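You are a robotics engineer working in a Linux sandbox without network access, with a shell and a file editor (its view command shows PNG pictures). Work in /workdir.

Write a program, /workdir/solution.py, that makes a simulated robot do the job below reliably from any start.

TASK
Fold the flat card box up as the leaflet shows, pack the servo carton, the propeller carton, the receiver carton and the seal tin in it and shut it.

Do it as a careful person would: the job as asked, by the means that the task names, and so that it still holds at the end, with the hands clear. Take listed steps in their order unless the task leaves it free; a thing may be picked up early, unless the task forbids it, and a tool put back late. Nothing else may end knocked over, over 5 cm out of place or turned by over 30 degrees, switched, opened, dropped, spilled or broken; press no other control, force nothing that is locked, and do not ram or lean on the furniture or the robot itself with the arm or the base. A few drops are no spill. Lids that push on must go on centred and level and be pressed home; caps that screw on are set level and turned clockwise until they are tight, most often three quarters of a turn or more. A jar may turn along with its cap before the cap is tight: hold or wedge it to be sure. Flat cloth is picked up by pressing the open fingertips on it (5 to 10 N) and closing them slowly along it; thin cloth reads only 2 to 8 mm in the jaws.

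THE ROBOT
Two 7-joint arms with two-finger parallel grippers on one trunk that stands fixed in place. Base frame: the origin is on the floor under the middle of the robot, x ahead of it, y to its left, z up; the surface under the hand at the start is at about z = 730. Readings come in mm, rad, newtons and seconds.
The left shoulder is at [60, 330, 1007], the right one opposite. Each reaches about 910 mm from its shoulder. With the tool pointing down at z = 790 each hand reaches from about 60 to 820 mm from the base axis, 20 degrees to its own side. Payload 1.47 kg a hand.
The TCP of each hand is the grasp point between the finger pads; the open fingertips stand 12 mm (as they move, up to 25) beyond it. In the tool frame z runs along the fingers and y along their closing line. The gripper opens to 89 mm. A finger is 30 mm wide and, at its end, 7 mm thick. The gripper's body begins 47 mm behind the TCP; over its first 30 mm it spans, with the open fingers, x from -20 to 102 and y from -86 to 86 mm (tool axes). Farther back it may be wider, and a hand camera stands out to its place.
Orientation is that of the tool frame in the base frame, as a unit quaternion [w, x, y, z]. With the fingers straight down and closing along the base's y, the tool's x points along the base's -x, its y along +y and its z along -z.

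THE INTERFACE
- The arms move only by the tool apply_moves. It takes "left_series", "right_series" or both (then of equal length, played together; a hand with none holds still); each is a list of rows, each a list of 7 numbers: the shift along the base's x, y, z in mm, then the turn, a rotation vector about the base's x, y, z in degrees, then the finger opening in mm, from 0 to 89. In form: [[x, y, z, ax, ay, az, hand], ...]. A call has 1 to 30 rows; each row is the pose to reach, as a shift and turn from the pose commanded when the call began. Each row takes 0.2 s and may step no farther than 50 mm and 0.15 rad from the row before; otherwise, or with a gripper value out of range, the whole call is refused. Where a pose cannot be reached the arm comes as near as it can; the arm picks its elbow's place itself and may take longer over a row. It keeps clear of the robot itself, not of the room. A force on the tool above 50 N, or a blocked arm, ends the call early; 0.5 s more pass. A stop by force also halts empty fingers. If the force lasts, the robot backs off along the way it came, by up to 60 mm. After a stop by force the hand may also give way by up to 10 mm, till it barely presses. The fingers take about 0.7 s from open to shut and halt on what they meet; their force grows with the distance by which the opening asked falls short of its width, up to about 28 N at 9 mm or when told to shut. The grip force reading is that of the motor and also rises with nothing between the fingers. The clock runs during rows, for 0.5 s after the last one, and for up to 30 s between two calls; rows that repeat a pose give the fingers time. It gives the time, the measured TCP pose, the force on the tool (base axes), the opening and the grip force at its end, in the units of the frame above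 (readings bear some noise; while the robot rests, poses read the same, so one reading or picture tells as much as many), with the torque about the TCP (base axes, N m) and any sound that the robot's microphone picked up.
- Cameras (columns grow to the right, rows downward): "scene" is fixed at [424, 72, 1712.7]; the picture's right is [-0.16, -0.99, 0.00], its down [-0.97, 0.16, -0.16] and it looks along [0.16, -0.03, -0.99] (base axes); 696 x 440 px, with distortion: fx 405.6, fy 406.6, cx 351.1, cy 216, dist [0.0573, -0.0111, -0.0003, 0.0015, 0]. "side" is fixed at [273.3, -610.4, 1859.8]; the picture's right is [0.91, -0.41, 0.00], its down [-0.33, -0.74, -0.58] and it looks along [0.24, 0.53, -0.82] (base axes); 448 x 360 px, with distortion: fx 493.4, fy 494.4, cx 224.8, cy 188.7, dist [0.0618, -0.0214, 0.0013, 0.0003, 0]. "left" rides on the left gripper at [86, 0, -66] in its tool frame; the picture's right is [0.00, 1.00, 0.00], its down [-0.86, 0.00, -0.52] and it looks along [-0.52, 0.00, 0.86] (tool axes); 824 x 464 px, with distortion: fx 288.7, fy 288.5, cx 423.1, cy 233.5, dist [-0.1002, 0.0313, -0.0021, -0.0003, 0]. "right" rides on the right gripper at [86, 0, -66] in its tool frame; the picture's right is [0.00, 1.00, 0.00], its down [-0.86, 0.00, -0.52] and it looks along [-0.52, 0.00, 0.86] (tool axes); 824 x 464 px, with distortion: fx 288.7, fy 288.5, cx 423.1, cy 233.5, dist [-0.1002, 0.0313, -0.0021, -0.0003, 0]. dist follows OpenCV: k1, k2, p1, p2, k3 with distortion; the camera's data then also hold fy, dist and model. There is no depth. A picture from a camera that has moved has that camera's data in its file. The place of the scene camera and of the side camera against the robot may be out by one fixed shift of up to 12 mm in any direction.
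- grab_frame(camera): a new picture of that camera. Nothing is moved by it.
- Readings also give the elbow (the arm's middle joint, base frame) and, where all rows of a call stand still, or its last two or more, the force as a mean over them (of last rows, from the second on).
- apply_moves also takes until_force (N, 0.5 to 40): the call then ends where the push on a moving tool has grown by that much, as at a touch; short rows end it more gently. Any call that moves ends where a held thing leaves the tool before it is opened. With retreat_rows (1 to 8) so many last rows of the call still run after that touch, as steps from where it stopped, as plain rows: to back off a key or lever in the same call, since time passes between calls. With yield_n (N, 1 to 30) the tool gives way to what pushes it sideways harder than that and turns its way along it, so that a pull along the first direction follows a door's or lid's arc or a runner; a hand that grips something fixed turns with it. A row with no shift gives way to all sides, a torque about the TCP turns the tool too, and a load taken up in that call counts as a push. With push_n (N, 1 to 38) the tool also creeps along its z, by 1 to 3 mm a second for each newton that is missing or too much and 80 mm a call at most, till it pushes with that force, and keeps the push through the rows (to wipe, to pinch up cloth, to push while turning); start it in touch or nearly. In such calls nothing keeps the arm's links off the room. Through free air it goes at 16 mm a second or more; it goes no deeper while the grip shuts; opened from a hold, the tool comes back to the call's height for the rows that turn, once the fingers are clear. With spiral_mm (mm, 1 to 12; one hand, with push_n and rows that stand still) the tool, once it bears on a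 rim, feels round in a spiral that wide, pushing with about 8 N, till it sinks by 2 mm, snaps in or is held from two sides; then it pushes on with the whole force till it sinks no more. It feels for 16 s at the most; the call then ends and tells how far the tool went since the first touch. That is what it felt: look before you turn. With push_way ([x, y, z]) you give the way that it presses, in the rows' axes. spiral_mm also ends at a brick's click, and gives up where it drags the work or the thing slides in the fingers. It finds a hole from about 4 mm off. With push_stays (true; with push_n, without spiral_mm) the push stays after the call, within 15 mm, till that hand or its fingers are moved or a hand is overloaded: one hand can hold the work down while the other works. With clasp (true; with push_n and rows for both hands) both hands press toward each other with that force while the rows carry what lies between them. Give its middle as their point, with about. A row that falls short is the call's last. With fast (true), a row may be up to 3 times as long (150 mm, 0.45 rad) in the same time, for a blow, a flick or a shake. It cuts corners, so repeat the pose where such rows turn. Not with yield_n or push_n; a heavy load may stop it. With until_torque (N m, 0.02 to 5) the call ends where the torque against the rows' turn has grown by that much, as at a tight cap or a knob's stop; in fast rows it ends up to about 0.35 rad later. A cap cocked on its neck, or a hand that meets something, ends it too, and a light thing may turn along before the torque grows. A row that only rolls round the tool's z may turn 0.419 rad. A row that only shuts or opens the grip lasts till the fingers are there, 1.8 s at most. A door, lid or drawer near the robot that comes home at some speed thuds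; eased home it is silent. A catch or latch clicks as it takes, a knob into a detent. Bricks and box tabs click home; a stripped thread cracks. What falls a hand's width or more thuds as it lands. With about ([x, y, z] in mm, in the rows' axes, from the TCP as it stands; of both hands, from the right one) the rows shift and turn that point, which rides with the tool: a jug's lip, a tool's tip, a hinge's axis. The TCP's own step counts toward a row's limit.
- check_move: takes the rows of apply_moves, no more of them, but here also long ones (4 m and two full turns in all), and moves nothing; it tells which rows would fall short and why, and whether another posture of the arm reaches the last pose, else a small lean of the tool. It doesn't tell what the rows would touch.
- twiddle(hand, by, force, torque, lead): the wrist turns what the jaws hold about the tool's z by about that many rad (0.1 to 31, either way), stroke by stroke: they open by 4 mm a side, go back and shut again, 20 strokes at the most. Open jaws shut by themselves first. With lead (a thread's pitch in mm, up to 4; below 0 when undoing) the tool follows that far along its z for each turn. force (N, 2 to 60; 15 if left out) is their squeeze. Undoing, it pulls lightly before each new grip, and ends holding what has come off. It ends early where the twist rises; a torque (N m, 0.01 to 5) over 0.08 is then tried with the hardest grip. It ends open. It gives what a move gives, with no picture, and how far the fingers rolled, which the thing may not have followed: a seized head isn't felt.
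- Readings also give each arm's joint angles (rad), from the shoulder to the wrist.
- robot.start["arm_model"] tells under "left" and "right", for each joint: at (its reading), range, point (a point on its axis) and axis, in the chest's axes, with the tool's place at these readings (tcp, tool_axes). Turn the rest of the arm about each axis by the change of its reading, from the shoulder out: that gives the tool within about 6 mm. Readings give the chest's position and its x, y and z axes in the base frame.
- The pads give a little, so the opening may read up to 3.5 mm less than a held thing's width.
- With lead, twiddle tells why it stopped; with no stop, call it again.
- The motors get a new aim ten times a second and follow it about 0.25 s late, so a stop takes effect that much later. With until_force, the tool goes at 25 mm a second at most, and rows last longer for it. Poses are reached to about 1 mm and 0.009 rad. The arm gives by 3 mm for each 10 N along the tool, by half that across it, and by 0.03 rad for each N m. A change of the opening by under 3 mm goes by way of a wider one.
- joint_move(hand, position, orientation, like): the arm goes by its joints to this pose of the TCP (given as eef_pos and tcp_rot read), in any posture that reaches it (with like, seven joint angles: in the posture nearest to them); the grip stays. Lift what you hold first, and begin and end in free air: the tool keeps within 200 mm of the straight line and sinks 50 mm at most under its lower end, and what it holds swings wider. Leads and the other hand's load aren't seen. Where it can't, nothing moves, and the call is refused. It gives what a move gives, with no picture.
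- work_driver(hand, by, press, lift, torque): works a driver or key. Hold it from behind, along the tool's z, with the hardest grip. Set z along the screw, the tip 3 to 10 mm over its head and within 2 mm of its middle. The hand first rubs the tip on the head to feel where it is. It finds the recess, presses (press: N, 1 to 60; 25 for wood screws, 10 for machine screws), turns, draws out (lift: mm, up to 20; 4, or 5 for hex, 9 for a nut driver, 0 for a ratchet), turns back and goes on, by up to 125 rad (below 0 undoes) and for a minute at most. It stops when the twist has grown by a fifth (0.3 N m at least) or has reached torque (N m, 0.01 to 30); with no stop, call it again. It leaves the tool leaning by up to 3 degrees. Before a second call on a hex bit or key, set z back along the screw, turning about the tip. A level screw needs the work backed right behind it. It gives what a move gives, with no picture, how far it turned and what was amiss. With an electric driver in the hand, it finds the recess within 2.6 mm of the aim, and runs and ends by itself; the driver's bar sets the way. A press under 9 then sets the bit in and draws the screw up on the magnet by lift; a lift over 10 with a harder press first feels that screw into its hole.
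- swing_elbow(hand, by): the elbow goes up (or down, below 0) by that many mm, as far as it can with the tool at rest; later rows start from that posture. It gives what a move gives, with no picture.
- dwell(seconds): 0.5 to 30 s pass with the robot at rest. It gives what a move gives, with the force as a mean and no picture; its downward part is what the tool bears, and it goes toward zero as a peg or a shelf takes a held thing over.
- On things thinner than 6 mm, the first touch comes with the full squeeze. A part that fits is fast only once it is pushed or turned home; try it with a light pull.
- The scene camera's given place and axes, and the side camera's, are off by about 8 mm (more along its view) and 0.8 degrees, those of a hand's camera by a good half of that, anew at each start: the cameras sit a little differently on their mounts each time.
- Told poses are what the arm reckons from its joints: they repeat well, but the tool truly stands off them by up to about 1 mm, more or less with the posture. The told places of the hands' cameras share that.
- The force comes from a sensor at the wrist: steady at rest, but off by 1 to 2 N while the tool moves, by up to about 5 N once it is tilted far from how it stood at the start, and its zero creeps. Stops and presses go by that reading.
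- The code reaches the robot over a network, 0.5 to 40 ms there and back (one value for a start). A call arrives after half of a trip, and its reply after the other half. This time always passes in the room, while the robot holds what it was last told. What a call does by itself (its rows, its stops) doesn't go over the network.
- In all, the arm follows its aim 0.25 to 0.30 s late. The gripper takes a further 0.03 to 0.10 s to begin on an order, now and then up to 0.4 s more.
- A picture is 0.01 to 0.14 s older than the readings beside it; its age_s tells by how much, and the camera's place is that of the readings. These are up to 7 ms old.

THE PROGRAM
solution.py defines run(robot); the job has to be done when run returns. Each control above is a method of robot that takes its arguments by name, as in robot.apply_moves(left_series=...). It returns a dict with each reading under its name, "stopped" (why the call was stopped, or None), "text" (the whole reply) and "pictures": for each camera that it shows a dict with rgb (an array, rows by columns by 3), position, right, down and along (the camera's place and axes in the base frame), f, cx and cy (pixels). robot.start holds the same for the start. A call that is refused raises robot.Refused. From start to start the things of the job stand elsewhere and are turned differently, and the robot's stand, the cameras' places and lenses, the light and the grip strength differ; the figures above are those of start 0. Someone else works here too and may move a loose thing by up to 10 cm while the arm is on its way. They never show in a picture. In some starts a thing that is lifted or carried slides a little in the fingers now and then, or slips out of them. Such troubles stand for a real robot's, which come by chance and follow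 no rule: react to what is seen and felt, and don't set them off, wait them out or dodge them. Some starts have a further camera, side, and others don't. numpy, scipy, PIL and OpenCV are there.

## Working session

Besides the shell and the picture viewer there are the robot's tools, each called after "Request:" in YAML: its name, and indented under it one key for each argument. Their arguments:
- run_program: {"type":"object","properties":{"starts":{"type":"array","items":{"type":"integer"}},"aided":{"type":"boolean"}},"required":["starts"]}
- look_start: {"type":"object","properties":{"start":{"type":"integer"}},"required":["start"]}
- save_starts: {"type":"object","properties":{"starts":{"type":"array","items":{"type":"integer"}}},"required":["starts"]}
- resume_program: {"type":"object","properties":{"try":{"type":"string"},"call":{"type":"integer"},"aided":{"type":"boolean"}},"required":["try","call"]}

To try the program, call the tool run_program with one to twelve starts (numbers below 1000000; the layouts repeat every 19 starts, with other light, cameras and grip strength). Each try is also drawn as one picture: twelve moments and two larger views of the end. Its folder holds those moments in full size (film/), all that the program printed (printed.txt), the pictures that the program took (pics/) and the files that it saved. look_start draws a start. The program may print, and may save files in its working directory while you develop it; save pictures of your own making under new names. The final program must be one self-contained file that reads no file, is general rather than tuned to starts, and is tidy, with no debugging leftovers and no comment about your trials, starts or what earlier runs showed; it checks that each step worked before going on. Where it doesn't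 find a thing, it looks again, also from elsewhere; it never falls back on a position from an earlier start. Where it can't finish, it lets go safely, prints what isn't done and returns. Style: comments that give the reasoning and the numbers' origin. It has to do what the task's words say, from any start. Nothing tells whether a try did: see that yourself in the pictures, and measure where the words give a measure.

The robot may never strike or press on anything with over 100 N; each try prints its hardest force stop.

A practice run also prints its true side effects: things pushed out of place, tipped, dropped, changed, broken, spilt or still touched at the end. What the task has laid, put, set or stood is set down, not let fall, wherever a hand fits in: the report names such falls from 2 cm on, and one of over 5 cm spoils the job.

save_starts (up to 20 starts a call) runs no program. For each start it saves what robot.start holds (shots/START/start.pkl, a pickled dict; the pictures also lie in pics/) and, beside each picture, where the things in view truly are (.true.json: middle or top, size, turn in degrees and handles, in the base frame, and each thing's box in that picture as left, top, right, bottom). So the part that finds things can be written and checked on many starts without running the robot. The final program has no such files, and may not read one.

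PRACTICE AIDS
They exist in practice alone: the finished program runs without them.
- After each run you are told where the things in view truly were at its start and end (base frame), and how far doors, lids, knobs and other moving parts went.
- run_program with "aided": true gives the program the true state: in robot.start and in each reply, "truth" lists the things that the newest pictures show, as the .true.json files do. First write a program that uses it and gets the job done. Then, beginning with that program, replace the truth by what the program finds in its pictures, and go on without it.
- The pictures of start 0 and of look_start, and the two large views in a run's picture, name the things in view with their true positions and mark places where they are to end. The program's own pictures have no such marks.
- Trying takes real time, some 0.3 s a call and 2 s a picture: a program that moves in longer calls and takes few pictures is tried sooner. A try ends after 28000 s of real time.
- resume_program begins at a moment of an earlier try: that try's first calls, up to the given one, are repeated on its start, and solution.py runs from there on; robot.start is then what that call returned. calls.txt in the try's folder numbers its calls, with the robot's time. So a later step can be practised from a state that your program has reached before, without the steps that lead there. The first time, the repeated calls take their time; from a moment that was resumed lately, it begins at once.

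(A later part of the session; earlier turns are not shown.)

```bash
cd /workdir && wc -l solution.py && python3 -m py_compile solution.py && awk 'length>130 {print FILENAME": "FNR": "length}' src/p*.py
```

```text
1478 solution.py
src/p2_see.py: 127: 133
src/p3_arm.py: 182: 131
src/p4_job.py: 276: 137
src/p4_job.py: 380: 134
src/p4_job.py: 581: 133
src/p4_job.py: 788: 133
src/p4_job.py: 803: 133
```

```bash
cd /workdir && sed -n 1,420p solution.py
```

```text
"""Fold the flat card box, pack three cartons and a tin in it and shut it.

The leaflet's order is kept: sides up, ears in, front wall up, inner wall rolled
over till its tabs click, back wall up, lid wings and flap in, (pack), lid shut.

Card springs back, so a crease is bent well past its angle and held there. The box
weighs next to nothing, so one hand pins it to the table while the other folds.
A model of the hinged panels is fitted to the box's outline in the two hand cameras
before and after every step: that gives its place, and tells whether the step worked.

Units are mm, degrees and newtons. The box frame has its origin on the table under
the middle of the box's floor, x toward the lid, y to the left and z up.
"""
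import re
from collections import namedtuple
from contextlib import suppress

import cv2
import numpy as np
from scipy.spatial.transform import Rotation

TABLE = 730.0
LEFT, RIGHT = 'left', 'right'
OTHER = {LEFT: RIGHT, RIGHT: LEFT}
SIGN = {LEFT: 1, RIGHT: -1}
UP = np.array([0.0, 0.0, 1.0])


class Failed(Exception):
    """A step cannot be done; the text says which."""


def vec(*values):
    return np.array(values, float)


def cos_sin(degrees):
    return np.cos(np.radians(degrees)), np.sin(np.radians(degrees))


def heading(degrees):
    return vec(*cos_sin(degrees), 0)


def turn(axis, degrees):
    """A rotation matrix; with degrees = 1 the axis is a rotation vector in degrees."""
    return cv2.Rodrigues(np.radians(degrees) * np.asarray(axis, float))[0]


def wrap(angle, period=360):
    return (angle + period / 2) % period - period / 2


def steps(first, last, size):
    """Even steps of at most this size from first to last, both included."""
    return np.linspace(first, last, int(np.ceil(abs(last - first) / size - 1e-9)) + 1)


# ---------------------------------------------------------------- the things

def rectangle(x0, x1, y0, y1):
    return [(x0, y0), (x1, y0), (x1, y1), (x0, y1)]


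# The blank's sizes are measured in close-up pictures of it. The card is 3 mm thick
# and bends about its middle. A panel has a parent, a point of its hinge, the heading
# in which it runs from the hinge, and convex outlines, all as it lies flat.
Panel = namedtuple('Panel', 'parent hinge heading outlines')
HALF_CARD, FLOOR = 1.5, 3.0
HALF_LENGTH, HALF_WIDTH = 76.5, 84.0
WALL, WALL_TOP, INNER_WALL, TAB = 48.3, 6.7, 44.6, 3.0
LID_LENGTH = 142.8
PANELS = {
    # The tray is the floor with what hangs on it; it can tip about the back crease.
    'tray': Panel(None, (76.5, 0), 180, [rectangle(-76.5, 76.5, -84, 84)]),
    'front wall': Panel('tray', (-76.5, 0), 180, [rectangle(-124.7, -76.5, -85.8, 85.8)]),
    'wall top': Panel('front wall', (-124.7, 0), 180, [rectangle(-131.4, -124.7, -81.5, 81.5)]),
    'inner wall': Panel('wall top', (-131.4, 0), 180, [
        rectangle(-176, -131.4, -78.5, 78.5),
        rectangle(-179, -170, 29, 63.5), rectangle(-179, -170, -63.5, -29)]),
    'back wall': Panel(None, (76.5, 0), 0, [rectangle(76.5, 124.9, -85, 85)]),
    'lid': Panel('back wall', (124.9, 0), 0, [rectangle(124.9, 267.7, -81, 81)]),
    'flap': Panel('lid', (267.7, 0), 0, [[(267.7, -75.5), (307.5, -64), (307.5, 64), (267.7, 75.5)]]),
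}
for _side, _s in SIGN.items():
    PANELS[_side + ' side'] = Panel('tray', (0, 84 * _s), 90 * _s, [rectangle(-73.3, 73.3, 84 * _s, 132.4 * _s)])
    for _name, _parent, _hinge, _heading, _outline in (
            ('front ear', _side + ' side', (-73.3, 0), 180,
             [(-73.3, 87.5), (-131.5, 87.5), (-131.5, 121), (-112, 131), (-73.3, 131)]),
            ('back ear', _side + ' side', (73.3, 0), 0,
             [(73.3, 87.5), (128, 87.5), (128, 121), (109, 131), (73.3, 131)]),
            ('wing', 'lid', (0, 79.5 * _s), 90 * _s,
             [(131, 79.5), (131, 85), (146, 101), (172, 119), (246, 119), (261, 81)])):
        PANELS[f'{_side} {_name}'] = Panel(_parent, _hinge, _heading, [[(x, y * _s) for x, y in _outline]])


def prism(outline, low, high):
    """The outline's corners at two heights, the lower ones first."""
    return np.array([(x, y, z) for z in (low, high) for x, y in outline], float)


# The cut edge of the card is nearly black, so only its upper half shows as card.
PRISMS = {name: [prism(o, HALF_CARD, 2 * HALF_CARD) for o in panel.outlines] for name, panel in PANELS.items()}


class Placed:
    """Something that stands on the table at place = (x, y, yaw)."""
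    place = None

    @property
    def axes(self):
        return turn(UP, self.place[2])

    def to_base(self, points):
        return np.asarray(points, float) @ self.axes.T + vec(self.place[0], self.place[1], TABLE)

    def to_own(self, points):
        return (np.asarray(points, float) - vec(self.place[0], self.place[1], TABLE)) @ self.axes

    def distance(self, other):
        return np.linalg.norm(self.place[:2] - other.place[:2])


class Box(Placed):
    """The blank, with each crease bent inward by its angle."""

    def __init__(self, place, angles=None):
        self.place = vec(*place)
        self.angles = dict(angles or dict.fromkeys(PANELS, 0.0))

    def frames(self):
        """For each panel the turn and shift that take it from flat to where it is."""
        frames = {None: (np.eye(3), np.zeros(3))}
        for name, panel in PANELS.items():
            axes, shift = frames[panel.parent]
            hinge = vec(*panel.hinge, HALF_CARD)
            fold = turn(heading(panel.heading - 90), self.angles[name])
            frames[name] = axes @ fold, shift + axes @ (hinge - fold @ hinge)
        return frames

    def pieces(self):
        """The corners of its convex parts, in the base frame."""
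        frames = self.frames()
        return [self.to_base(p @ frames[name][0].T + frames[name][1]) for name in PANELS for p in PRISMS[name]]


# A colour is (log R/G, log B/G) with the table taken for white, as read from the
# pictures; that holds under any light and colour cast.
CARD_COLOUR = (0.16, -0.235)

# Sizes are measured like the blank's; of the tin only the lid is green. A thing is packed
# with its length along the box, at (x, y) or (x, -y), which leaves a finger room on both sides.
Kind = namedtuple('Kind', 'length width height coloured_from colour slot')
KINDS = {
    'servo carton': Kind(54, 40, 20, 0, (-0.40, 0.50), (-28, 32)),
    'receiver carton': Kind(52, 34, 18, 0, (0.90, -0.04), (-28, 32)),
    'propeller carton': Kind(48, 48, 19, 0, (0.19, -1.10), (31, 35)),
    'seal tin': Kind(45, 45, 19, 14, (-0.65, -0.35), (31, 35)),
}


class Item(Placed):
    """A carton or the tin; level is the height of its underside over the table."""

    def __init__(self, name, place, level=0.0):
        self.name, self.kind, self.place, self.level = name, KINDS[name], vec(*place), level
        self.round = name == 'seal tin'

    def outline(self):
        a, b = self.kind.length / 2, self.kind.width / 2
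        if self.round:
            return [tuple(a * heading(t)[:2]) for t in range(0, 360, 20)]
        return rectangle(-a, a, -b, b)

    def pieces(self):
        return [self.to_base(prism(self.outline(), self.level + self.kind.coloured_from, self.level + self.kind.height))]


# ---------------------------------------------------------------- seeing

class Plan:
    """A raster of the table as seen from above; rows run along x, columns along y."""

    def __init__(self, cell, x=(120, 960), y=(-520, 560)):
        self.cell, self.origin = cell, vec(x[0], y[0])
        self.xy = np.stack(np.meshgrid(np.arange(*x, cell), np.arange(*y, cell), indexing='ij'), -1).astype(float)
        self.shape = self.xy.shape[:2]

    def draw(self, outlines):
        """The cells that the convex hulls of these point sets cover."""
        return draw_hulls([((np.asarray(o)[:, :2] - self.origin) / self.cell)[:, ::-1] for o in outlines], self.shape)


COARSE, FINE = Plan(4), Plan(2)


def draw_hulls(point_sets, shape):
    mask = np.zeros(shape, np.uint8)
    for points in point_sets:
        cv2.fillConvexPoly(mask, cv2.convexHull(np.round(np.clip(points, -9999, 9999) * 8).astype(np.int32)), 1, shift=3)
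    return mask


def sample(layer, pixels):
    pixels = pixels.astype(np.float32)
    return cv2.remap(layer, pixels[..., 0], pixels[..., 1], cv2.INTER_LINEAR)


def disc(radius):
    return cv2.getStructuringElement(cv2.MORPH_ELLIPSE, (2 * radius + 1, 2 * radius + 1))


class View:
    """An undistorted picture. mount is the camera's error of place (mm) and of turn
    (degrees) in its own axes; white is the table's colour as this camera sees it."""

    def __init__(self, picture, mount=None, white=None):
        self.focal = vec(picture['f'], picture.get('fy', picture['f']))
        self.centre = vec(picture['cx'], picture['cy'])
        self.position = vec(*picture['position'])
        self.axes = np.column_stack([picture['right'], picture['down'], picture['along']]).astype(float)
        self.mount = np.zeros(6) if mount is None else mount
        lens = np.array([[self.focal[0], 0, self.centre[0]], [0, self.focal[1], self.centre[1]], [0, 0, 1]])
        rgb = cv2.undistort(np.asarray(picture['rgb'], np.float32), lens, vec(*picture.get('dist', [0] * 5)))
        rgb = cv2.GaussianBlur(rgb, (0, 0), 0.8)
        self.shape = rgb.shape[:2]
        self.white = self.table_colour(rgb) if white is None else white
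        self.rgb = rgb / self.white
        logs = np.log(self.rgb + 0.02)
        self.chroma = np.stack([logs[..., 0] - logs[..., 1], logs[..., 2] - logs[..., 1]], -1)
        self.chroma[(rgb.max(-1) > 252) & (rgb.min(-1) > 220)] = 0   # burnt-out table has lost its cast
        # The black fingers hide what is behind them; thin dark lines are edges, not fingers.
        dark = (self.rgb.max(-1) < 0.36) & (np.linalg.norm(self.chroma, axis=-1) < 0.25)
        dark = cv2.dilate(cv2.morphologyEx(dark.astype(np.uint8), cv2.MORPH_OPEN, disc(4)), disc(4))
        self.open = (1 - dark).astype(np.float32)
        self.matches = {}

    def table_colour(self, rgb):
        """The table is the brightest large thing in the working area."""
        area = Plan(8, (250, 800), (-300, 300))
        colours = self.from_above(rgb, area).reshape(-1, 3)
        colours = colours[(colours.min(1) > 20) & (colours.max(1) < 252)]
        if len(colours) < 200:
            return np.full(3, max(np.percentile(rgb, 80), 1), np.float32)
        low, high = np.percentile(colours.min(1), [70, 92])
        return np.median(colours[(colours.min(1) >= low) & (colours.min(1) <= high)], 0)

    def project(self, points, mount=None):
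        mount = self.mount if mount is None else mount
        seen = ((points - self.position) @ self.axes - mount[:3]) @ turn(mount[3:], 1)
        return seen[..., :2] / np.maximum(seen[..., 2:], 1) * self.focal + self.centre

    def from_above(self, layer, plan, height=0.0):
        """A layer of the picture as it falls on a plane at this height over the table."""
        points = np.concatenate([plan.xy, np.full((*plan.shape, 1), TABLE + height)], -1)
        return sample(layer, np.clip(self.project(points), -9999, 9999))

    def match(self, colour):
        """0 for grey, 1 for this colour, in between where the two blur; 0 for other hues."""
        if colour not in self.matches:
            u, v = vec(*colour) / np.dot(colour, colour)
            along = self.chroma[..., 0] * u + self.chroma[..., 1] * v
            across = np.abs(self.chroma[..., 0] * v - self.chroma[..., 1] * u)
            same_hue = (across < 0.2 + 0.4 * along) & (along < 3)
            self.matches[colour] = (np.clip(along, 0, 1.2) * same_hue).astype(np.float32)
        return self.matches[colour]

    def evidence(self, colour):
        """+1 where the colour is, -1 where it is not, 0 where the view is blocked."""
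        return np.clip(3 * self.match(colour) - 1.5, -1, 1) * self.open


def agreement(views, evidence, thing):
    """How well the thing's drawn shape covers its colour, in pixels."""
    pieces = thing.pieces()
    return sum(cv2.mean(e, m)[0] * cv2.countNonZero(m) for e, m in
               zip(evidence, (draw_hulls([v.project(p) for p in pieces], v.shape) for v in views)))


def find_edges(view, colour, pieces, reach):
    """Walks along the outline of the projected pieces and looks across it, this many
    pixels either way, for the edge of the colour. For each point looked at it gives the
    two corners it lies between, their weights, the normal and the distance to the edge
    (nan if there is none)."""
    corners = np.vstack(pieces)
    ends, weights, normals, first = [], [], [], 0
    for piece in pieces:
        hull = cv2.convexHull(piece.astype(np.float32), returnPoints=False)[:, 0] + first
        first += len(piece)
        for i, j in zip(hull, np.roll(hull, -1)):
            run = corners[j] - corners[i]
            length = np.linalg.norm(run)
            count = min(int(length / 4 + 0.5), 200)
            for share in (np.arange(count) + 0.5) / max(count, 1):
                ends.append((i, j))
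                weights.append((1 - share, share))
                normals.append((run[1] / length, -run[0] / length))
    ends, weights, normals = np.array(ends, int).reshape(-1, 2), vec(*weights).reshape(-1, 2), vec(*normals).reshape(-1, 2)
    if not len(ends):
        return ends, weights, normals, np.zeros(0)
    points = (corners[ends] * weights[..., None]).sum(1)
    across = np.arange(-reach - 4, reach + 5)
    lines = points[:, None] + across[None, :, None] * normals[:, None]
    drawn = sample(draw_hulls(pieces, view.shape).astype(np.float32), lines)
    usable = (drawn[:, (across >= 2) & (across <= 6)].max(1) < 0.5) & (sample(view.open, lines)[:, np.abs(across) <= 4].min(1) > 0.9)
    profile, seen = sample(view.match(colour), lines), sample(view.open, lines)
    windows = np.lib.stride_tricks.sliding_window_view(profile, 9, axis=1)
    drop = windows[..., 1:4].mean(-1) - windows[..., 5:8].mean(-1)
    drop *= np.lib.stride_tricks.sliding_window_view(seen, 9, axis=1).min(-1) > 0.9
    best = np.argmax(drop - 0.01 * np.abs(across[4:-4]), 1)
    rows = np.arange(len(best))
    window = windows[rows, best]
    inside, outside = window[:, :2].mean(1), window[:, -2:].mean(1)
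    fine = np.clip((window[:, 1:-1] - outside[:, None]) / np.maximum(inside - outside, 0.2)[:, None], 0, 1).sum(1) - 3.5
    distance = np.where(drop[rows, best] > 0.4, best - reach + fine, np.nan)
    return ends[usable], weights[usable], normals[usable], distance[usable]


def fit_outline(views, colour, model, guess, spread, reaches):
    """Moves the model's figures from the guess (good to about spread) till its outline
    lies on the colour's edges. model(figures) gives the projected pieces for each view.
    Returns the figures and the share of the outline that then lies on an edge."""
    figures, spread = vec(*guess), vec(*spread)
    for reach in (*reaches, None):
        projected = model(figures)
        edges = [find_edges(view, colour, pieces, reach or 3) for view, pieces in zip(views, projected)]
        distance = np.concatenate([e[3] for e in edges])
        found = np.isfinite(distance)
        if found.sum() < 8:
            return figures, 0.0
        if reach is None:
            return figures, np.mean(np.abs(np.where(found, distance, 9)) < 2)

        def offsets(projected):
            return np.concatenate([((np.vstack(pieces)[ends] * weights[..., None]).sum(1) * normals).sum(1)
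                                   for pieces, (ends, weights, normals, _) in zip(projected, edges)])[found]

        here = offsets(projected)
        slopes = np.column_stack([(offsets(model(figures + 0.05 * unit)) - here) / 0.05 for unit in np.eye(len(figures))])
        change = np.zeros(len(figures))
        for _ in range(4):
            # Neighbouring points err alike, so each counts as if it were good to 2 px only.
            trust = 0.25 / (1 + ((distance[found] - slopes @ change) / max(1, reach / 3)) ** 2)
            change = np.linalg.solve(slopes.T * trust @ slopes + np.diag(spread ** -2),
                                     slopes.T * trust @ distance[found] + (guess - figures) / spread ** 2)
        figures = figures + change


def locate_box(views, box, yaws):
    """Searches the whole table for the box in its present shape."""
    evidence = [view.from_above(view.evidence(CARD_COLOUR), COARSE) for view in views]
    around = Plan(COARSE.cell, (-400, 404), (-400, 404))
    best = -np.inf, None
    for yaw in yaws:
        pieces = Box((*box.place[:2], yaw), box.angles).pieces()
        score = 0
        for view, layer in zip(views, evidence):
            # Raised panels hide the table as a shadow cast from the camera would.
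            eye = view.position
            shadow = [eye + (p - eye) * ((TABLE - eye[2]) / (p[:, 2:] - eye[2])) - vec(*box.place[:2], 0) for p in pieces]
            score = score + cv2.filter2D(layer, -1, around.draw(shadow).astype(np.float32), borderType=cv2.BORDER_CONSTANT)
        cell = np.unravel_index(np.argmax(score), score.shape)
        best = max(best, (score[cell], (*COARSE.xy[cell], yaw)), key=lambda b: b[0])
    return Box(best[1], box.angles)


def fit_box(views, box, reaches):
    """Refines the place, and the angles of the panels that are not flat."""
    names = [name for name in PANELS if box.angles[name]]

    def shaped(figures):
        return Box(figures[:3], {**box.angles, **dict(zip(names, figures[3:]))})

    def model(figures):
        pieces = shaped(figures).pieces()
        return [[view.project(p) for p in pieces] for view in views]

    figures, quality = fit_outline(views, CARD_COLOUR, model, [*box.place, *(box.angles[n] for n in names)],
                                   [20, 20, 8] + [3] * len(names), reaches)
    return shaped(figures), quality


def best_shape(views, box, shapes):
    """The box with that one of the given sets of angles which covers the card best."""
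    evidence = [view.evidence(CARD_COLOUR) for view in views]
    return max((Box(box.place, {**box.angles, **shape}) for shape in shapes), key=lambda b: agreement(views, evidence, b))


def calibrate(views, hands, box):
    """The hand cameras sit some 5 mm and 0.5 degrees off their told places. Pictures of
    the flat blank with the hands turned different ways tell those errors from its place."""
    slots = [slice(3, 9) if hand == LEFT else slice(9, 15) for hand in hands]

    def model(figures):
        pieces = Box(figures[:3]).pieces()
        return [[view.project(p, figures[slot]) for p in pieces] for view, slot in zip(views, slots)]

    figures, quality = fit_outline(views, CARD_COLOUR, model, [*box.place] + [0] * 12,
                                   [20, 20, 8] + 2 * [4, 4, 4, 0.6, 0.6, 0.6], (16, 12, 8, 5, 3, 3))
    return Box(figures[:3]), {LEFT: figures[3:9], RIGHT: figures[9:15]}, quality


def fit_item(view, item):
    """Refines the place of a thing that is known to about 12 pixels."""
    def model(figures):
        return [[view.project(p) for p in Item(item.name, figures, item.level).pieces()]]

    figures, quality = fit_outline([view], item.kind.colour, model, item.place, [20, 20, 20], (12, 8, 5, 3, 3))
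    return Item(item.name, figures, item.level), quality


def find_item(view, name):
    """Tries every patch of the thing's colour and about its size; None if none fits."""
    kind = KINDS[name]
    layer = view.from_above(view.match(kind.colour), FINE, kind.height) > 0.5
    # Closing fills in the print; opening drops the test leads, which are as coloured.
    layer = cv2.morphologyEx(cv2.morphologyEx(layer.astype(np.uint8), cv2.MORPH_CLOSE, disc(2)), cv2.MORPH_OPEN, disc(3))
    count, _, stats, middles = cv2.connectedComponentsWithStats(layer)
    evidence = [view.evidence(kind.colour)]
    best = 0.7, None   # the least share of its outline that has to lie on an edge
```

```bash
cd /workdir && sed -n 420,860p solution.py
```

```text
    best = 0.7, None   # the least share of its outline that has to lie on an edge
    for area, middle in zip(stats[1:, cv2.CC_STAT_AREA] * FINE.cell ** 2, middles[1:]):
        if not 0.45 < area / (kind.length * kind.width) < 2.5:
            continue
        xy = FINE.origin + middle[::-1] * FINE.cell
        # The patch takes in the sides that face the camera, which draws its middle that way.
        xy = xy + (xy - view.position[:2]) * (kind.height - kind.coloured_from) / 2 / (view.position[2] - TABLE)
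        item = max((Item(name, (*xy, yaw)) for yaw in range(-90, 90, 10)), key=lambda i: agreement([view], evidence, i))
        item, quality = fit_item(view, item)
        best = max(best, (quality, item), key=lambda b: b[0])
    return best[1]


def bare_table(view):
    """Cells that show something plain, grey and about as bright as the table."""
    plain = (np.linalg.norm(view.chroma, axis=-1) < 0.12) & (view.rgb.min(-1) > 0.68)
    return view.from_above(plain.astype(np.float32), COARSE) > 0.5


def table_edge(views):
    """The x of the table's near edge. The floor can be nearly as bright as the table, so
    this looks for the longest step up in brightness that has even grey behind it."""
    plan, lengths = Plan(2, (150, 420), (-400, 450)), 0
    for view in views:
        light = view.from_above(view.rgb.min(-1), plan)
        grey = view.from_above(np.linalg.norm(view.chroma, axis=-1), plan) < 0.2
        near, far, beyond = light[:-12], light[4:-8], light[12:]   # 0, 8 and 24 mm along x
        step = grey[:-12] & grey[4:-8] & (near > 0.02) & (near < 0.9 * far) & (far > 0.7) & (np.abs(beyond - far) < 0.05)
        lengths = lengths + step.sum(1)
    return plan.xy[np.argmax(lengths), 0, 0]


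# ---------------------------------------------------------------- the arms

Pose = namedtuple('Pose', 'position axes opening')
SHOULDER = {LEFT: vec(60, 330), RIGHT: vec(60, -330)}
OPEN = 89
# The pads are 30 mm wide and 6.5 mm thick, with a round end. From 8 mm above the end
# a bar 16 mm wide backs each pad, which makes a finger 12.5 mm thick.
PAD_HALF, PAD, PAD_END, BAR_HALF, FINGER = 15.0, 6.5, 3.25, 8.0, 12.5
# The wrist can be 695 mm from the shoulder, seen from above, with the fingers on the table.
REACH, HAND_LENGTH = 695.0, 230.0


def tip_length(opening):
    """How far the fingertips stand beyond the TCP: they swing on links 54.7 mm long."""
    return np.sqrt(54.7 ** 2 - (opening / 2 - 9.5) ** 2) - 29.5


def finger_reach(cosine, sine):
    """How far the shut fingers stand out in the direction (cosine, sine) of tool x and y."""
    return max(PAD_HALF * abs(cosine) + PAD * abs(sine), BAR_HALF * abs(cosine) + FINGER * abs(sine))


def hand_axes(camera, lean=0.0, toward=None):
    """Fingers down, the hand's camera on the side with this heading, and the wrist
    leaning toward another heading, or else toward the camera."""
    toward = camera if toward is None else toward
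    return turn(heading(toward + 90), lean) @ turn(UP, camera) @ np.diag([1.0, -1.0, -1.0])


def camera_heading(axes):
    return np.degrees(np.arctan2(axes[1, 0], axes[0, 0]))


def tip_pose(point, axes, opening=0.0, touch=(0, 0, 0)):
    """The pose that puts a spot of the fingers (tool x, tool y, height over the tips) on the point."""
    return Pose(point - axes @ vec(touch[0], touch[1], tip_length(opening) - touch[2]), axes, opening)


def shifted(pose, shift):
    return pose._replace(position=pose.position + shift)


def bearing(hand, position):
    return np.degrees(np.arctan2(*(position[:2] - SHOULDER[hand])[::-1]))


def rotation_vector(axes, start):
    return Rotation.from_matrix(axes @ start.T).as_rotvec(degrees=True)


def hand_clearance(pose, points):
    """The least distance from the points to the fingers, their links, the body and the camera."""
    half, tip = pose.opening / 2, tip_length(pose.opening)
    # Half of the hand in tool axes, from the robot's data and its own pictures: pad, bar, links, body, wrist, camera.
    blocks = [((-PAD_HALF, half, tip - 46), (PAD_HALF, half + PAD, tip)),
              ((-BAR_HALF, half, tip - 46), (BAR_HALF, half + FINGER, tip - 8)),
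              ((-20, 0, -47), (20, half + 40, tip - 42)),
              ((-40, 0, -80), (40, 60 + half * 0.65, -47)),
              ((-57, 0, -230), (50, 50, -80)),
              ((20, 0, -100), (112, 20, -62))]
    local = (points - pose.position) @ pose.axes
    local[:, 1] = np.abs(local[:, 1])
    return min(np.linalg.norm(np.maximum(np.maximum(vec(*low) - local, local - vec(*high)), 0), axis=1).min()
               for low, high in blocks) if len(points) else np.inf


class Arms:
    """Moves the hands to poses of the base frame, by keeping track of what is commanded."""

    def __init__(self, robot):
        self.robot, self.reading, self.heard = robot, robot.start, ''
        self.aim = {hand: self.measured(hand) for hand in SIGN}

    def measured(self, hand):
        w, x, y, z = self.reading[hand + '_tcp_rot']
        return Pose(vec(*self.reading[hand + '_eef_pos']), Rotation.from_quat([x, y, z, w]).as_matrix(), self.width(hand))

    def width(self, hand):
        return float(self.reading[hand + '_gripper_width'])

    def force(self, hand):
        return vec(*self.reading.get(hand + '_mean force', self.reading[hand + '_contact_force']))

    def sync(self, hand):
        self.aim[hand] = self.measured(hand)._replace(opening=self.aim[hand].opening)

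    def take(self, reading):
        self.reading = reading
        self.heard += str(reading.get('heard') or '')

    def wait(self, seconds):
        self.take(self.robot.dwell(seconds=seconds))

    def split(self, paths, step):
        """Rows of poses along the paths, within the limits of 50 mm and 8.6 degrees a row."""
        rows, last = [], {hand: self.aim[hand] for hand in paths}
        for poses in zip(*paths.values()):
            goal = dict(zip(paths, poses))
            turns = {h: rotation_vector(goal[h].axes, last[h].axes) for h in goal}
            count = max(int(np.ceil(max(np.linalg.norm(goal[h].position - last[h].position) / step,
                                        np.linalg.norm(turns[h]) / 7.5, 1))) for h in goal)
            for share in np.arange(1, count + 1) / count:
                rows.append({h: Pose(last[h].position + share * (goal[h].position - last[h].position),
                                     turn(turns[h], share) @ last[h].axes,
                                     last[h].opening + share * (goal[h].opening - last[h].opening)) for h in goal})
            last = goal
        return rows

    def move(self, paths, step=40, hold=0, carrying=False, **options):
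        """Plays a list of poses for each hand in paths, and stays for hold rows at the end.
        Returns whether a touch (until_force) ended it."""
        rows = self.split({hand: list(path) + [path[-1]] * hold for hand, path in paths.items()}, step)
        interruptions = 0
        while rows:
            # 22 rows cannot add up to half a turn, where a rotation vector would flip.
            batch, start = rows[:22], dict(self.aim)
            self.take(self.robot.apply_moves(**options, **{hand + '_series': [
                [*map(float, row[hand].position - start[hand].position),
                 *map(float, rotation_vector(row[hand].axes, start[hand].axes)),
                 float(np.clip(row[hand].opening, 0, OPEN))] for row in batch] for hand in paths}))
            stopped = self.reading['stopped'] or ''
            short = ' '.join(str(v) for k, v in self.reading.items() if 'out of reach' in k)
            number = re.search(r'row (\d+)', stopped or short)
            done = min(int(number.group(1)), len(batch)) if number else len(batch)
            self.aim.update(batch[done - 1])
            if "row's line" in stopped:
                for hand in paths:
                    self.aim[hand] = self.nearest_on_path(hand, [start[hand]] + [row[hand] for row in batch[:done]])
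                return True
            rows = rows[done:]
            if stopped or short:
                interruptions += 1
                # A degree of turn counts as the 2.5 mm that it makes half way up the hand.
                missed = max(max(np.linalg.norm(self.measured(h).position - self.aim[h].position),
                                 2.5 * np.linalg.norm(rotation_vector(self.measured(h).axes, self.aim[h].axes))) for h in paths)
                for hand in paths:
                    self.sync(hand)
                # Card that was only pressed or pushed counts as held, and its parting ends a call too.
                harmless = 'held thing left' in stopped and not carrying
                if (stopped and not harmless) or (not stopped and missed > 20) or interruptions > 10:
                    raise Failed(stopped or 'an arm fell short: ' + short)
                rows = self.split({h: [row[h] for row in rows or batch[-1:] * harmless] for h in paths}, step)
        return False

    def nearest_on_path(self, hand, path):
        """After a touch the commanded pose lies on the rows' line, as far as the tool got."""
        here = self.measured(hand).position
        points = [b._replace(position=a.position + share * (b.position - a.position))
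                  for a, b in zip(path, path[1:]) for share in np.linspace(0, 1, 41)]
        return min(points, key=lambda p: np.linalg.norm(p.position - here))

    def go(self, hand, *poses, **options):
        return self.move({hand: poses}, **options)

    def grip(self, hand, opening):
        self.go(hand, self.aim[hand]._replace(opening=opening), hold=3)

    def travel(self, goals, height=0.0, **options):
        """Through free air: straight up till the tips are this high over the table, across
        and straight down. Then the commanded poses are set to the measured ones, which
        takes out the arm's sag from the moves that follow."""
        def raised(pose):
            return shifted(pose, UP * max(0, TABLE + height + tip_length(pose.opening) - pose.position[2]))

        starts = {hand: raised(self.aim[hand]) for hand in goals}
        if any(starts[h].position[2] > self.aim[h].position[2] + 1 for h in goals):
            self.move({hand: [starts[hand]] for hand in goals}, **options)
        self.move({hand: self.swing(hand, starts[hand], raised(goal)) + [raised(goal), goal]
                   for hand, goal in goals.items()}, hold=1, **options)
        for hand in goals:
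            self.sync(hand)

    @staticmethod
    def swing(hand, start, goal):
        """Poses from start to goal that turn the way round in which the camera never
        points at the shoulder: the last joint ends there."""
        ends = []
        for pose in (start, goal):
            sine = np.cross(pose.axes[:, 2], UP)
            lean = sine * np.degrees(1 / np.sinc(np.arccos(np.clip(-pose.axes[2, 2], -1, 1)) / np.pi))
            ahead = bearing(hand, pose.position)
            ends.append(vec(*pose.position, *lean, ahead + wrap(camera_heading(turn(lean, -1) @ pose.axes) - ahead), pose.opening))
        return [Pose(v[:3], turn(v[3:6], 1) @ hand_axes(v[6]), v[7]) for v in np.linspace(*ends, 4)[1:]]

    def elbow_up(self, hand, pose):
        """Goes to the pose with the elbow straight over the arm. In that posture the last
        joint alone turns the hand, and has the most room both ways."""
        ahead = bearing(hand, pose.position)
        roll = wrap(ahead - camera_heading(pose.axes))
        first, last = (-SIGN[hand] * np.radians([ahead, roll])).tolist()   # the left arm is a mirror image
        x, y, z, w = Rotation.from_matrix(pose.axes).as_quat().tolist()
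        # The joints between those two are about as in an arm that reaches down to the table.
        with suppress(self.robot.Refused):   # then nothing has moved, and rows will do
            self.take(self.robot.joint_move(hand=hand, position=pose.position.tolist(), orientation=[w, x, y, z],
                                            like=[first, 0.1, 0, 1.9, 0, 1.1, last]))
        self.sync(hand)

    def centre_elbows(self):
        """Leaning a hand makes its elbow drift sideways, into the other arm's room. With the
        hands upright in free air, this puts back an elbow that is over 40 mm off."""
        for hand in SIGN:
            across = heading(bearing(hand, self.aim[hand].position) + 90)[:2]
            if abs(across @ (vec(*self.reading[hand + '_elbow'][:2]) - SHOULDER[hand])) > 40:
                self.elbow_up(hand, self.aim[hand])


# ---------------------------------------------------------------- the job

LOOK_HEIGHT = 200.0   # of the fingertips: over all of the box in any shape, and it fills the picture
GOOD_FIT = 0.75       # share of an outline that must lie on an edge in the pictures
TRIES = 4
# Shapes of the front wall: on its way up, and rolled over the ears, which pulls the sides square.
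CURLED = [{'front wall': wall, 'wall top': top, 'inner wall': inner}
          for wall in range(0, 76, 10) for top in range(0, 91, 30) for inner in (0, 30, 60)]
ROLLED = {name: 90 for name in PANELS if 'side' in name or 'front' in name or name in ('wall top', 'inner wall')}
PINCH_Y = -25.0       # the right hand pinches the front wall off its middle, which leaves room for the left
LOW, OVER_WALL = 28.0, 64.0   # how high a thing is carried: over the others (20 mm), over a wall (50 mm)
LANE = -215.0         # the hand's camera swings 112 mm round, and the right wing stands at y = -85
TOUCHING = 200.0      # the cost of a grasp that has no room
# axes are the hand's in the thing's frame, lift is the tips' height over its underside, and
# packs tells whether the thing can go into its slot in this grasp.
Grasp = namedtuple('Grasp', 'cost item axes width opening lift packs')


class Job:
    def __init__(self, robot):
        self.robot, self.arms = robot, Arms(robot)
        self.mounts, self.whites = {}, {}          # of the hand cameras; see View
        self.box = self.free_table = None
        self.places = self.station = None          # where the box is worked on, and where it belongs now
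        self.items, self.loose = {}, list(KINDS)   # the things as last seen, and the names of those not packed

    # ------------------------------------------------------------ looking

    def at(self, point, axes, opening=0.0, touch=(0, 0, 0)):
        """tip_pose in the box frame."""
        return tip_pose(self.box.to_base(point), self.box.axes @ axes, opening, touch)

    def tip(self, hand, touch=(0, 0, 0)):
        """Where that spot of the fingers is now, in the box frame."""
        pose = self.arms.measured(hand)
        return self.box.to_own(pose.position + pose.axes @ vec(touch[0], touch[1], tip_length(self.arms.aim[hand].opening)))

    def view(self, camera):
        picture = self.robot.grab_frame(camera=camera)['pictures'][camera]
        return View(picture, self.mounts.get(camera), self.whites.get(camera))

    def lookout(self, hand, x=0.0, camera=90, y=150):
        """Beside the box, camera outermost, so that each hand sees the far wall against the table."""
        x, y, _ = self.box.to_base((x, SIGN[hand] * y, 0))
        # Beyond x = 560 an arm is stretched at this height.
        return tip_pose(vec(min(x, 560), y, TABLE + LOOK_HEIGHT), hand_axes(SIGN[hand] * camera), OPEN)

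    def look(self, shapes=({},), x=0.0):
        """Finds the box's place and angles, from up to three pairs of viewpoints about its point x.
        shapes lists the angles that the last step may have left."""
        for shift, camera in ((0, 90), (60, 60), (-40, 30)):
            self.arms.travel({hand: self.lookout(hand, x + shift, camera) for hand in SIGN}, LOOK_HEIGHT)
            self.arms.centre_elbows()
            views = [self.view(hand) for hand in SIGN]
            box = self.box
            for search in (False, True):
                if search:   # it is not where it was: someone or something has moved it
                    box = locate_box(views, best_shape(views, box, shapes), box.place[2] + steps(-60, 60, 4))
                for reaches in ((12, 8, 5), (5, 3, 3)):
                    box, quality = fit_box(views, best_shape(views, box, shapes), reaches)
                if quality > GOOD_FIT:
                    moved = box.distance(self.box)
                    self.box = box
                    if moved < 40 or not search:   # else it is looked at again from its new place
                        self.notice_items(views[1])
                        return
                    break
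        if quality <= GOOD_FIT:
            raise Failed('the box is not to be seen in any shape that it should have')

    def notice_items(self, view):
        """Notes the loose things that this view shows to have been moved (by 10 cm at most)."""
        for name in self.loose:
            item = find_item(view, name)
            if item and 10 < item.distance(self.items[name]) < 130:
                self.items[name] = item

    def check_place(self, hand, shapes=({},)):
        """A look with one hand's camera, as it stands, just before the box is touched."""
        views = [self.view(hand)]
        box, quality = fit_box(views, best_shape(views, self.box, shapes), (10, 6, 3, 3))
        # The hands hide much of the outline now, so less of it is asked for.
        if quality < 0.5 or box.distance(self.box) > 15:
            raise Failed('the box has moved')
        self.box.place = box.place

    def survey(self):
        """Finds the blank, calibrates the hand cameras on it, and finds the table's edge."""
        pictures = self.robot.start['pictures']
        views = [View(pictures[camera]) for camera in (LEFT, RIGHT, 'scene')]
        self.box = locate_box(views, Box((*views[2].position[:2], 0)), range(-180, 180, 5))
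        # The hand that has to go outward goes first, and so makes way for the other.
        for hand in sorted(SIGN, key=lambda h: -SIGN[h] * (self.lookout(h).position - self.arms.aim[h].position)[1]):
            self.arms.elbow_up(hand, shifted(self.lookout(hand, y=190), 40 * UP))
        for _ in range(TRIES):
            views, hands = [], []
            for x, camera, y, rise in ((0, 90, 190, 40), (60, 0, 130, 30), (30, 90, 150, -20)):
                self.arms.travel({hand: shifted(self.lookout(hand, x, camera, y), rise * UP) for hand in SIGN})
                views += [self.view(hand) for hand in SIGN]
                hands += list(SIGN)
            box = locate_box(views, self.box, range(-180, 180, 4))
            self.box, mounts, quality = calibrate(views, hands, box)
            if quality > GOOD_FIT:
                self.mounts = mounts
                self.whites = {hand: np.median([v.white for v, h in zip(views, hands) if h == hand], 0) for hand in SIGN}
                break
        else:
            raise Failed('the flat box is not to be found')
        view, edge = self.find_items(KINDS), table_edge(views)
        self.free_table = bare_table(view) & (COARSE.xy[..., 0] > edge)
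        self.plan_places(edge)

    def find_items(self, names):
        """The things lie to the right of the box. Looks there with the camera turned that
        way, then from other places till all are found. Returns the first view."""
        first, missing = None, list(names)
        beside = self.box.place[1] - 220
        for x, y, camera in ((520, beside, 90), (420, beside - 60, 150), (560, beside - 100, 0),
                             (520, beside - 150, 90), (480, beside + 60, -80)):
            self.arms.travel({RIGHT: tip_pose(vec(x, y, TABLE + 250), hand_axes(camera), OPEN)}, LOOK_HEIGHT)
            view = self.view(RIGHT)
            first = first or view
            for name in list(missing):
                item = find_item(view, name)
                if item:
                    self.items[name] = item
                    missing.remove(name)
            if not missing:
                return first
        raise Failed('not found: ' + ', '.join(missing))

    def plan_places(self, edge):
        """Chooses where the box is folded, creased and shut, so that both arms reach all of it."""
        # The front hook needs the inner wall, 179 mm ahead, on the table, and its hand clear of
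        # the other shoulder. The flap's hook, 330 mm behind, needs the box as near as it can stand.
        tray_x, lid_x = max(455, edge + 195), max(370, edge + 65)
        # To the left stand other things, so the blank (132 mm to each side) takes no more room there than
        # it had. The right hand has to reach the right back ear, at (117, -84), and the right wing, at (200, -50).
        leftmost = np.vstack(self.box.pieces())[:, 1].max()
        y = min(self.box.place[1], leftmost - 137,
                SHOULDER[RIGHT][1] + np.sqrt(REACH ** 2 - (tray_x + 117 - SHOULDER[RIGHT][0]) ** 2) + 84,
                SHOULDER[RIGHT][1] + np.sqrt((REACH + 20) ** 2 - (lid_x + 200 - SHOULDER[RIGHT][0]) ** 2) + 50)
        # For shutting, the right hand works under the left arm unless the box is near the middle.
        self.places = {'tray': vec(tray_x, y, 0), 'lid': vec(lid_x, y, 0), 'shut': vec(max(425, edge + 110), min(y, 110), 0)}

    # ------------------------------------------------------------ moving the small things

    def obstacles(self, item):
        """Points on the edges of the box and of the other things near this one. The hand comes
        from above, so what lies under such a point is closed to it as well."""
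        loops = [other.pieces()[0][len(other.outline()):] for name, other in self.items.items() if name != item.name]
        loops += [piece[len(piece) // 2:] for piece in self.box.pieces()]
        points = np.vstack([np.linspace(a, b, 2 + int(np.linalg.norm(b - a) / 6))
                            for loop in loops for a, b in zip(loop, np.roll(loop, -1, 0))])
        points = points[np.linalg.norm(points[:, :2] - item.place[:2], axis=1) < 220]
        points = np.vstack([points - depth * UP for depth in range(0, 180, 20)])
        return points[points[:, 2] > TABLE + 5]

    def grasp_pose(self, grasp, item, opening, rise=0.0):
        """The TCP's height does not change as the fingers shut, though the tips' does."""
        tips = item.to_base((0, 0, item.level + grasp.lift + rise))
        return tip_pose(tips, item.axes @ grasp.axes, grasp.width)._replace(opening=opening)

    def plan_grasp(self, item):
        """The best way to take it: the hand clear of everything, upright if that is possible,
        and across its width, since only so can it be packed."""
        obstacles, kind, grasps = self.obstacles(item), item.kind, []
        for camera in range(0, 360, 15 if item.round else 90):
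            askew = abs(wrap(camera + item.place[2] - bearing(RIGHT, item.place)))
            width = kind.length if camera % 180 else kind.width
            for lean in range(0, 51, 10):   # away from the camera, which would come down on the table
                wrist = item.to_base(-HAND_LENGTH * cos_sin(lean)[1] * heading(camera))
                # The last joint ends at 175 degrees, and a lean uses up some of that.
                if askew > (115 if lean else 155) or np.linalg.norm(wrist[:2] - SHOULDER[RIGHT]) > REACH:
                    continue
                for spare in (22, 15, 9):   # of the opening over the width
                    # The tips stay 6 mm over the table, the lower corner of leaning ones 4.5 mm.
                    grasp = Grasp(0, item, hand_axes(camera, -lean), width, width + spare,
                                  max(6, 4.5 + PAD_HALF * cos_sin(lean)[1]), lean == 0 and width == kind.width)
                    clear = hand_clearance(self.grasp_pose(grasp, item, grasp.opening), obstacles)
                    # Room (8 mm is plenty) counts most, then sparing a second grasp, then comfort.
                    cost = 12 * max(0, 8 - clear) + 30 * (not grasp.packs) + lean + askew / 20 - spare / 3
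                    grasps.append(grasp._replace(cost=cost + TOUCHING * (clear < 0.5)))
        if not grasps:
            raise Failed(f'the {item.name} is out of reach')
        return min(grasps, key=lambda g: g.cost)

    def pick(self, name):
        """Takes a thing after a close look, and returns the grasp. It may have been moved
        since it was seen, so the look is repeated till it lies where the hand is aimed."""
        for _ in range(TRIES):
            item = self.items[name]
            grasp = self.plan_grasp(item)
            self.arms.travel({RIGHT: self.grasp_pose(grasp, item, grasp.opening, 50)}, LOOK_HEIGHT)
            view = self.view(RIGHT)
            seen, quality = fit_item(view, item)
            if quality < 0.6:
                seen = find_item(view, name)
            if seen is None:
                self.find_items([name])
                continue
            self.items[name] = seen
            if item.round:
```

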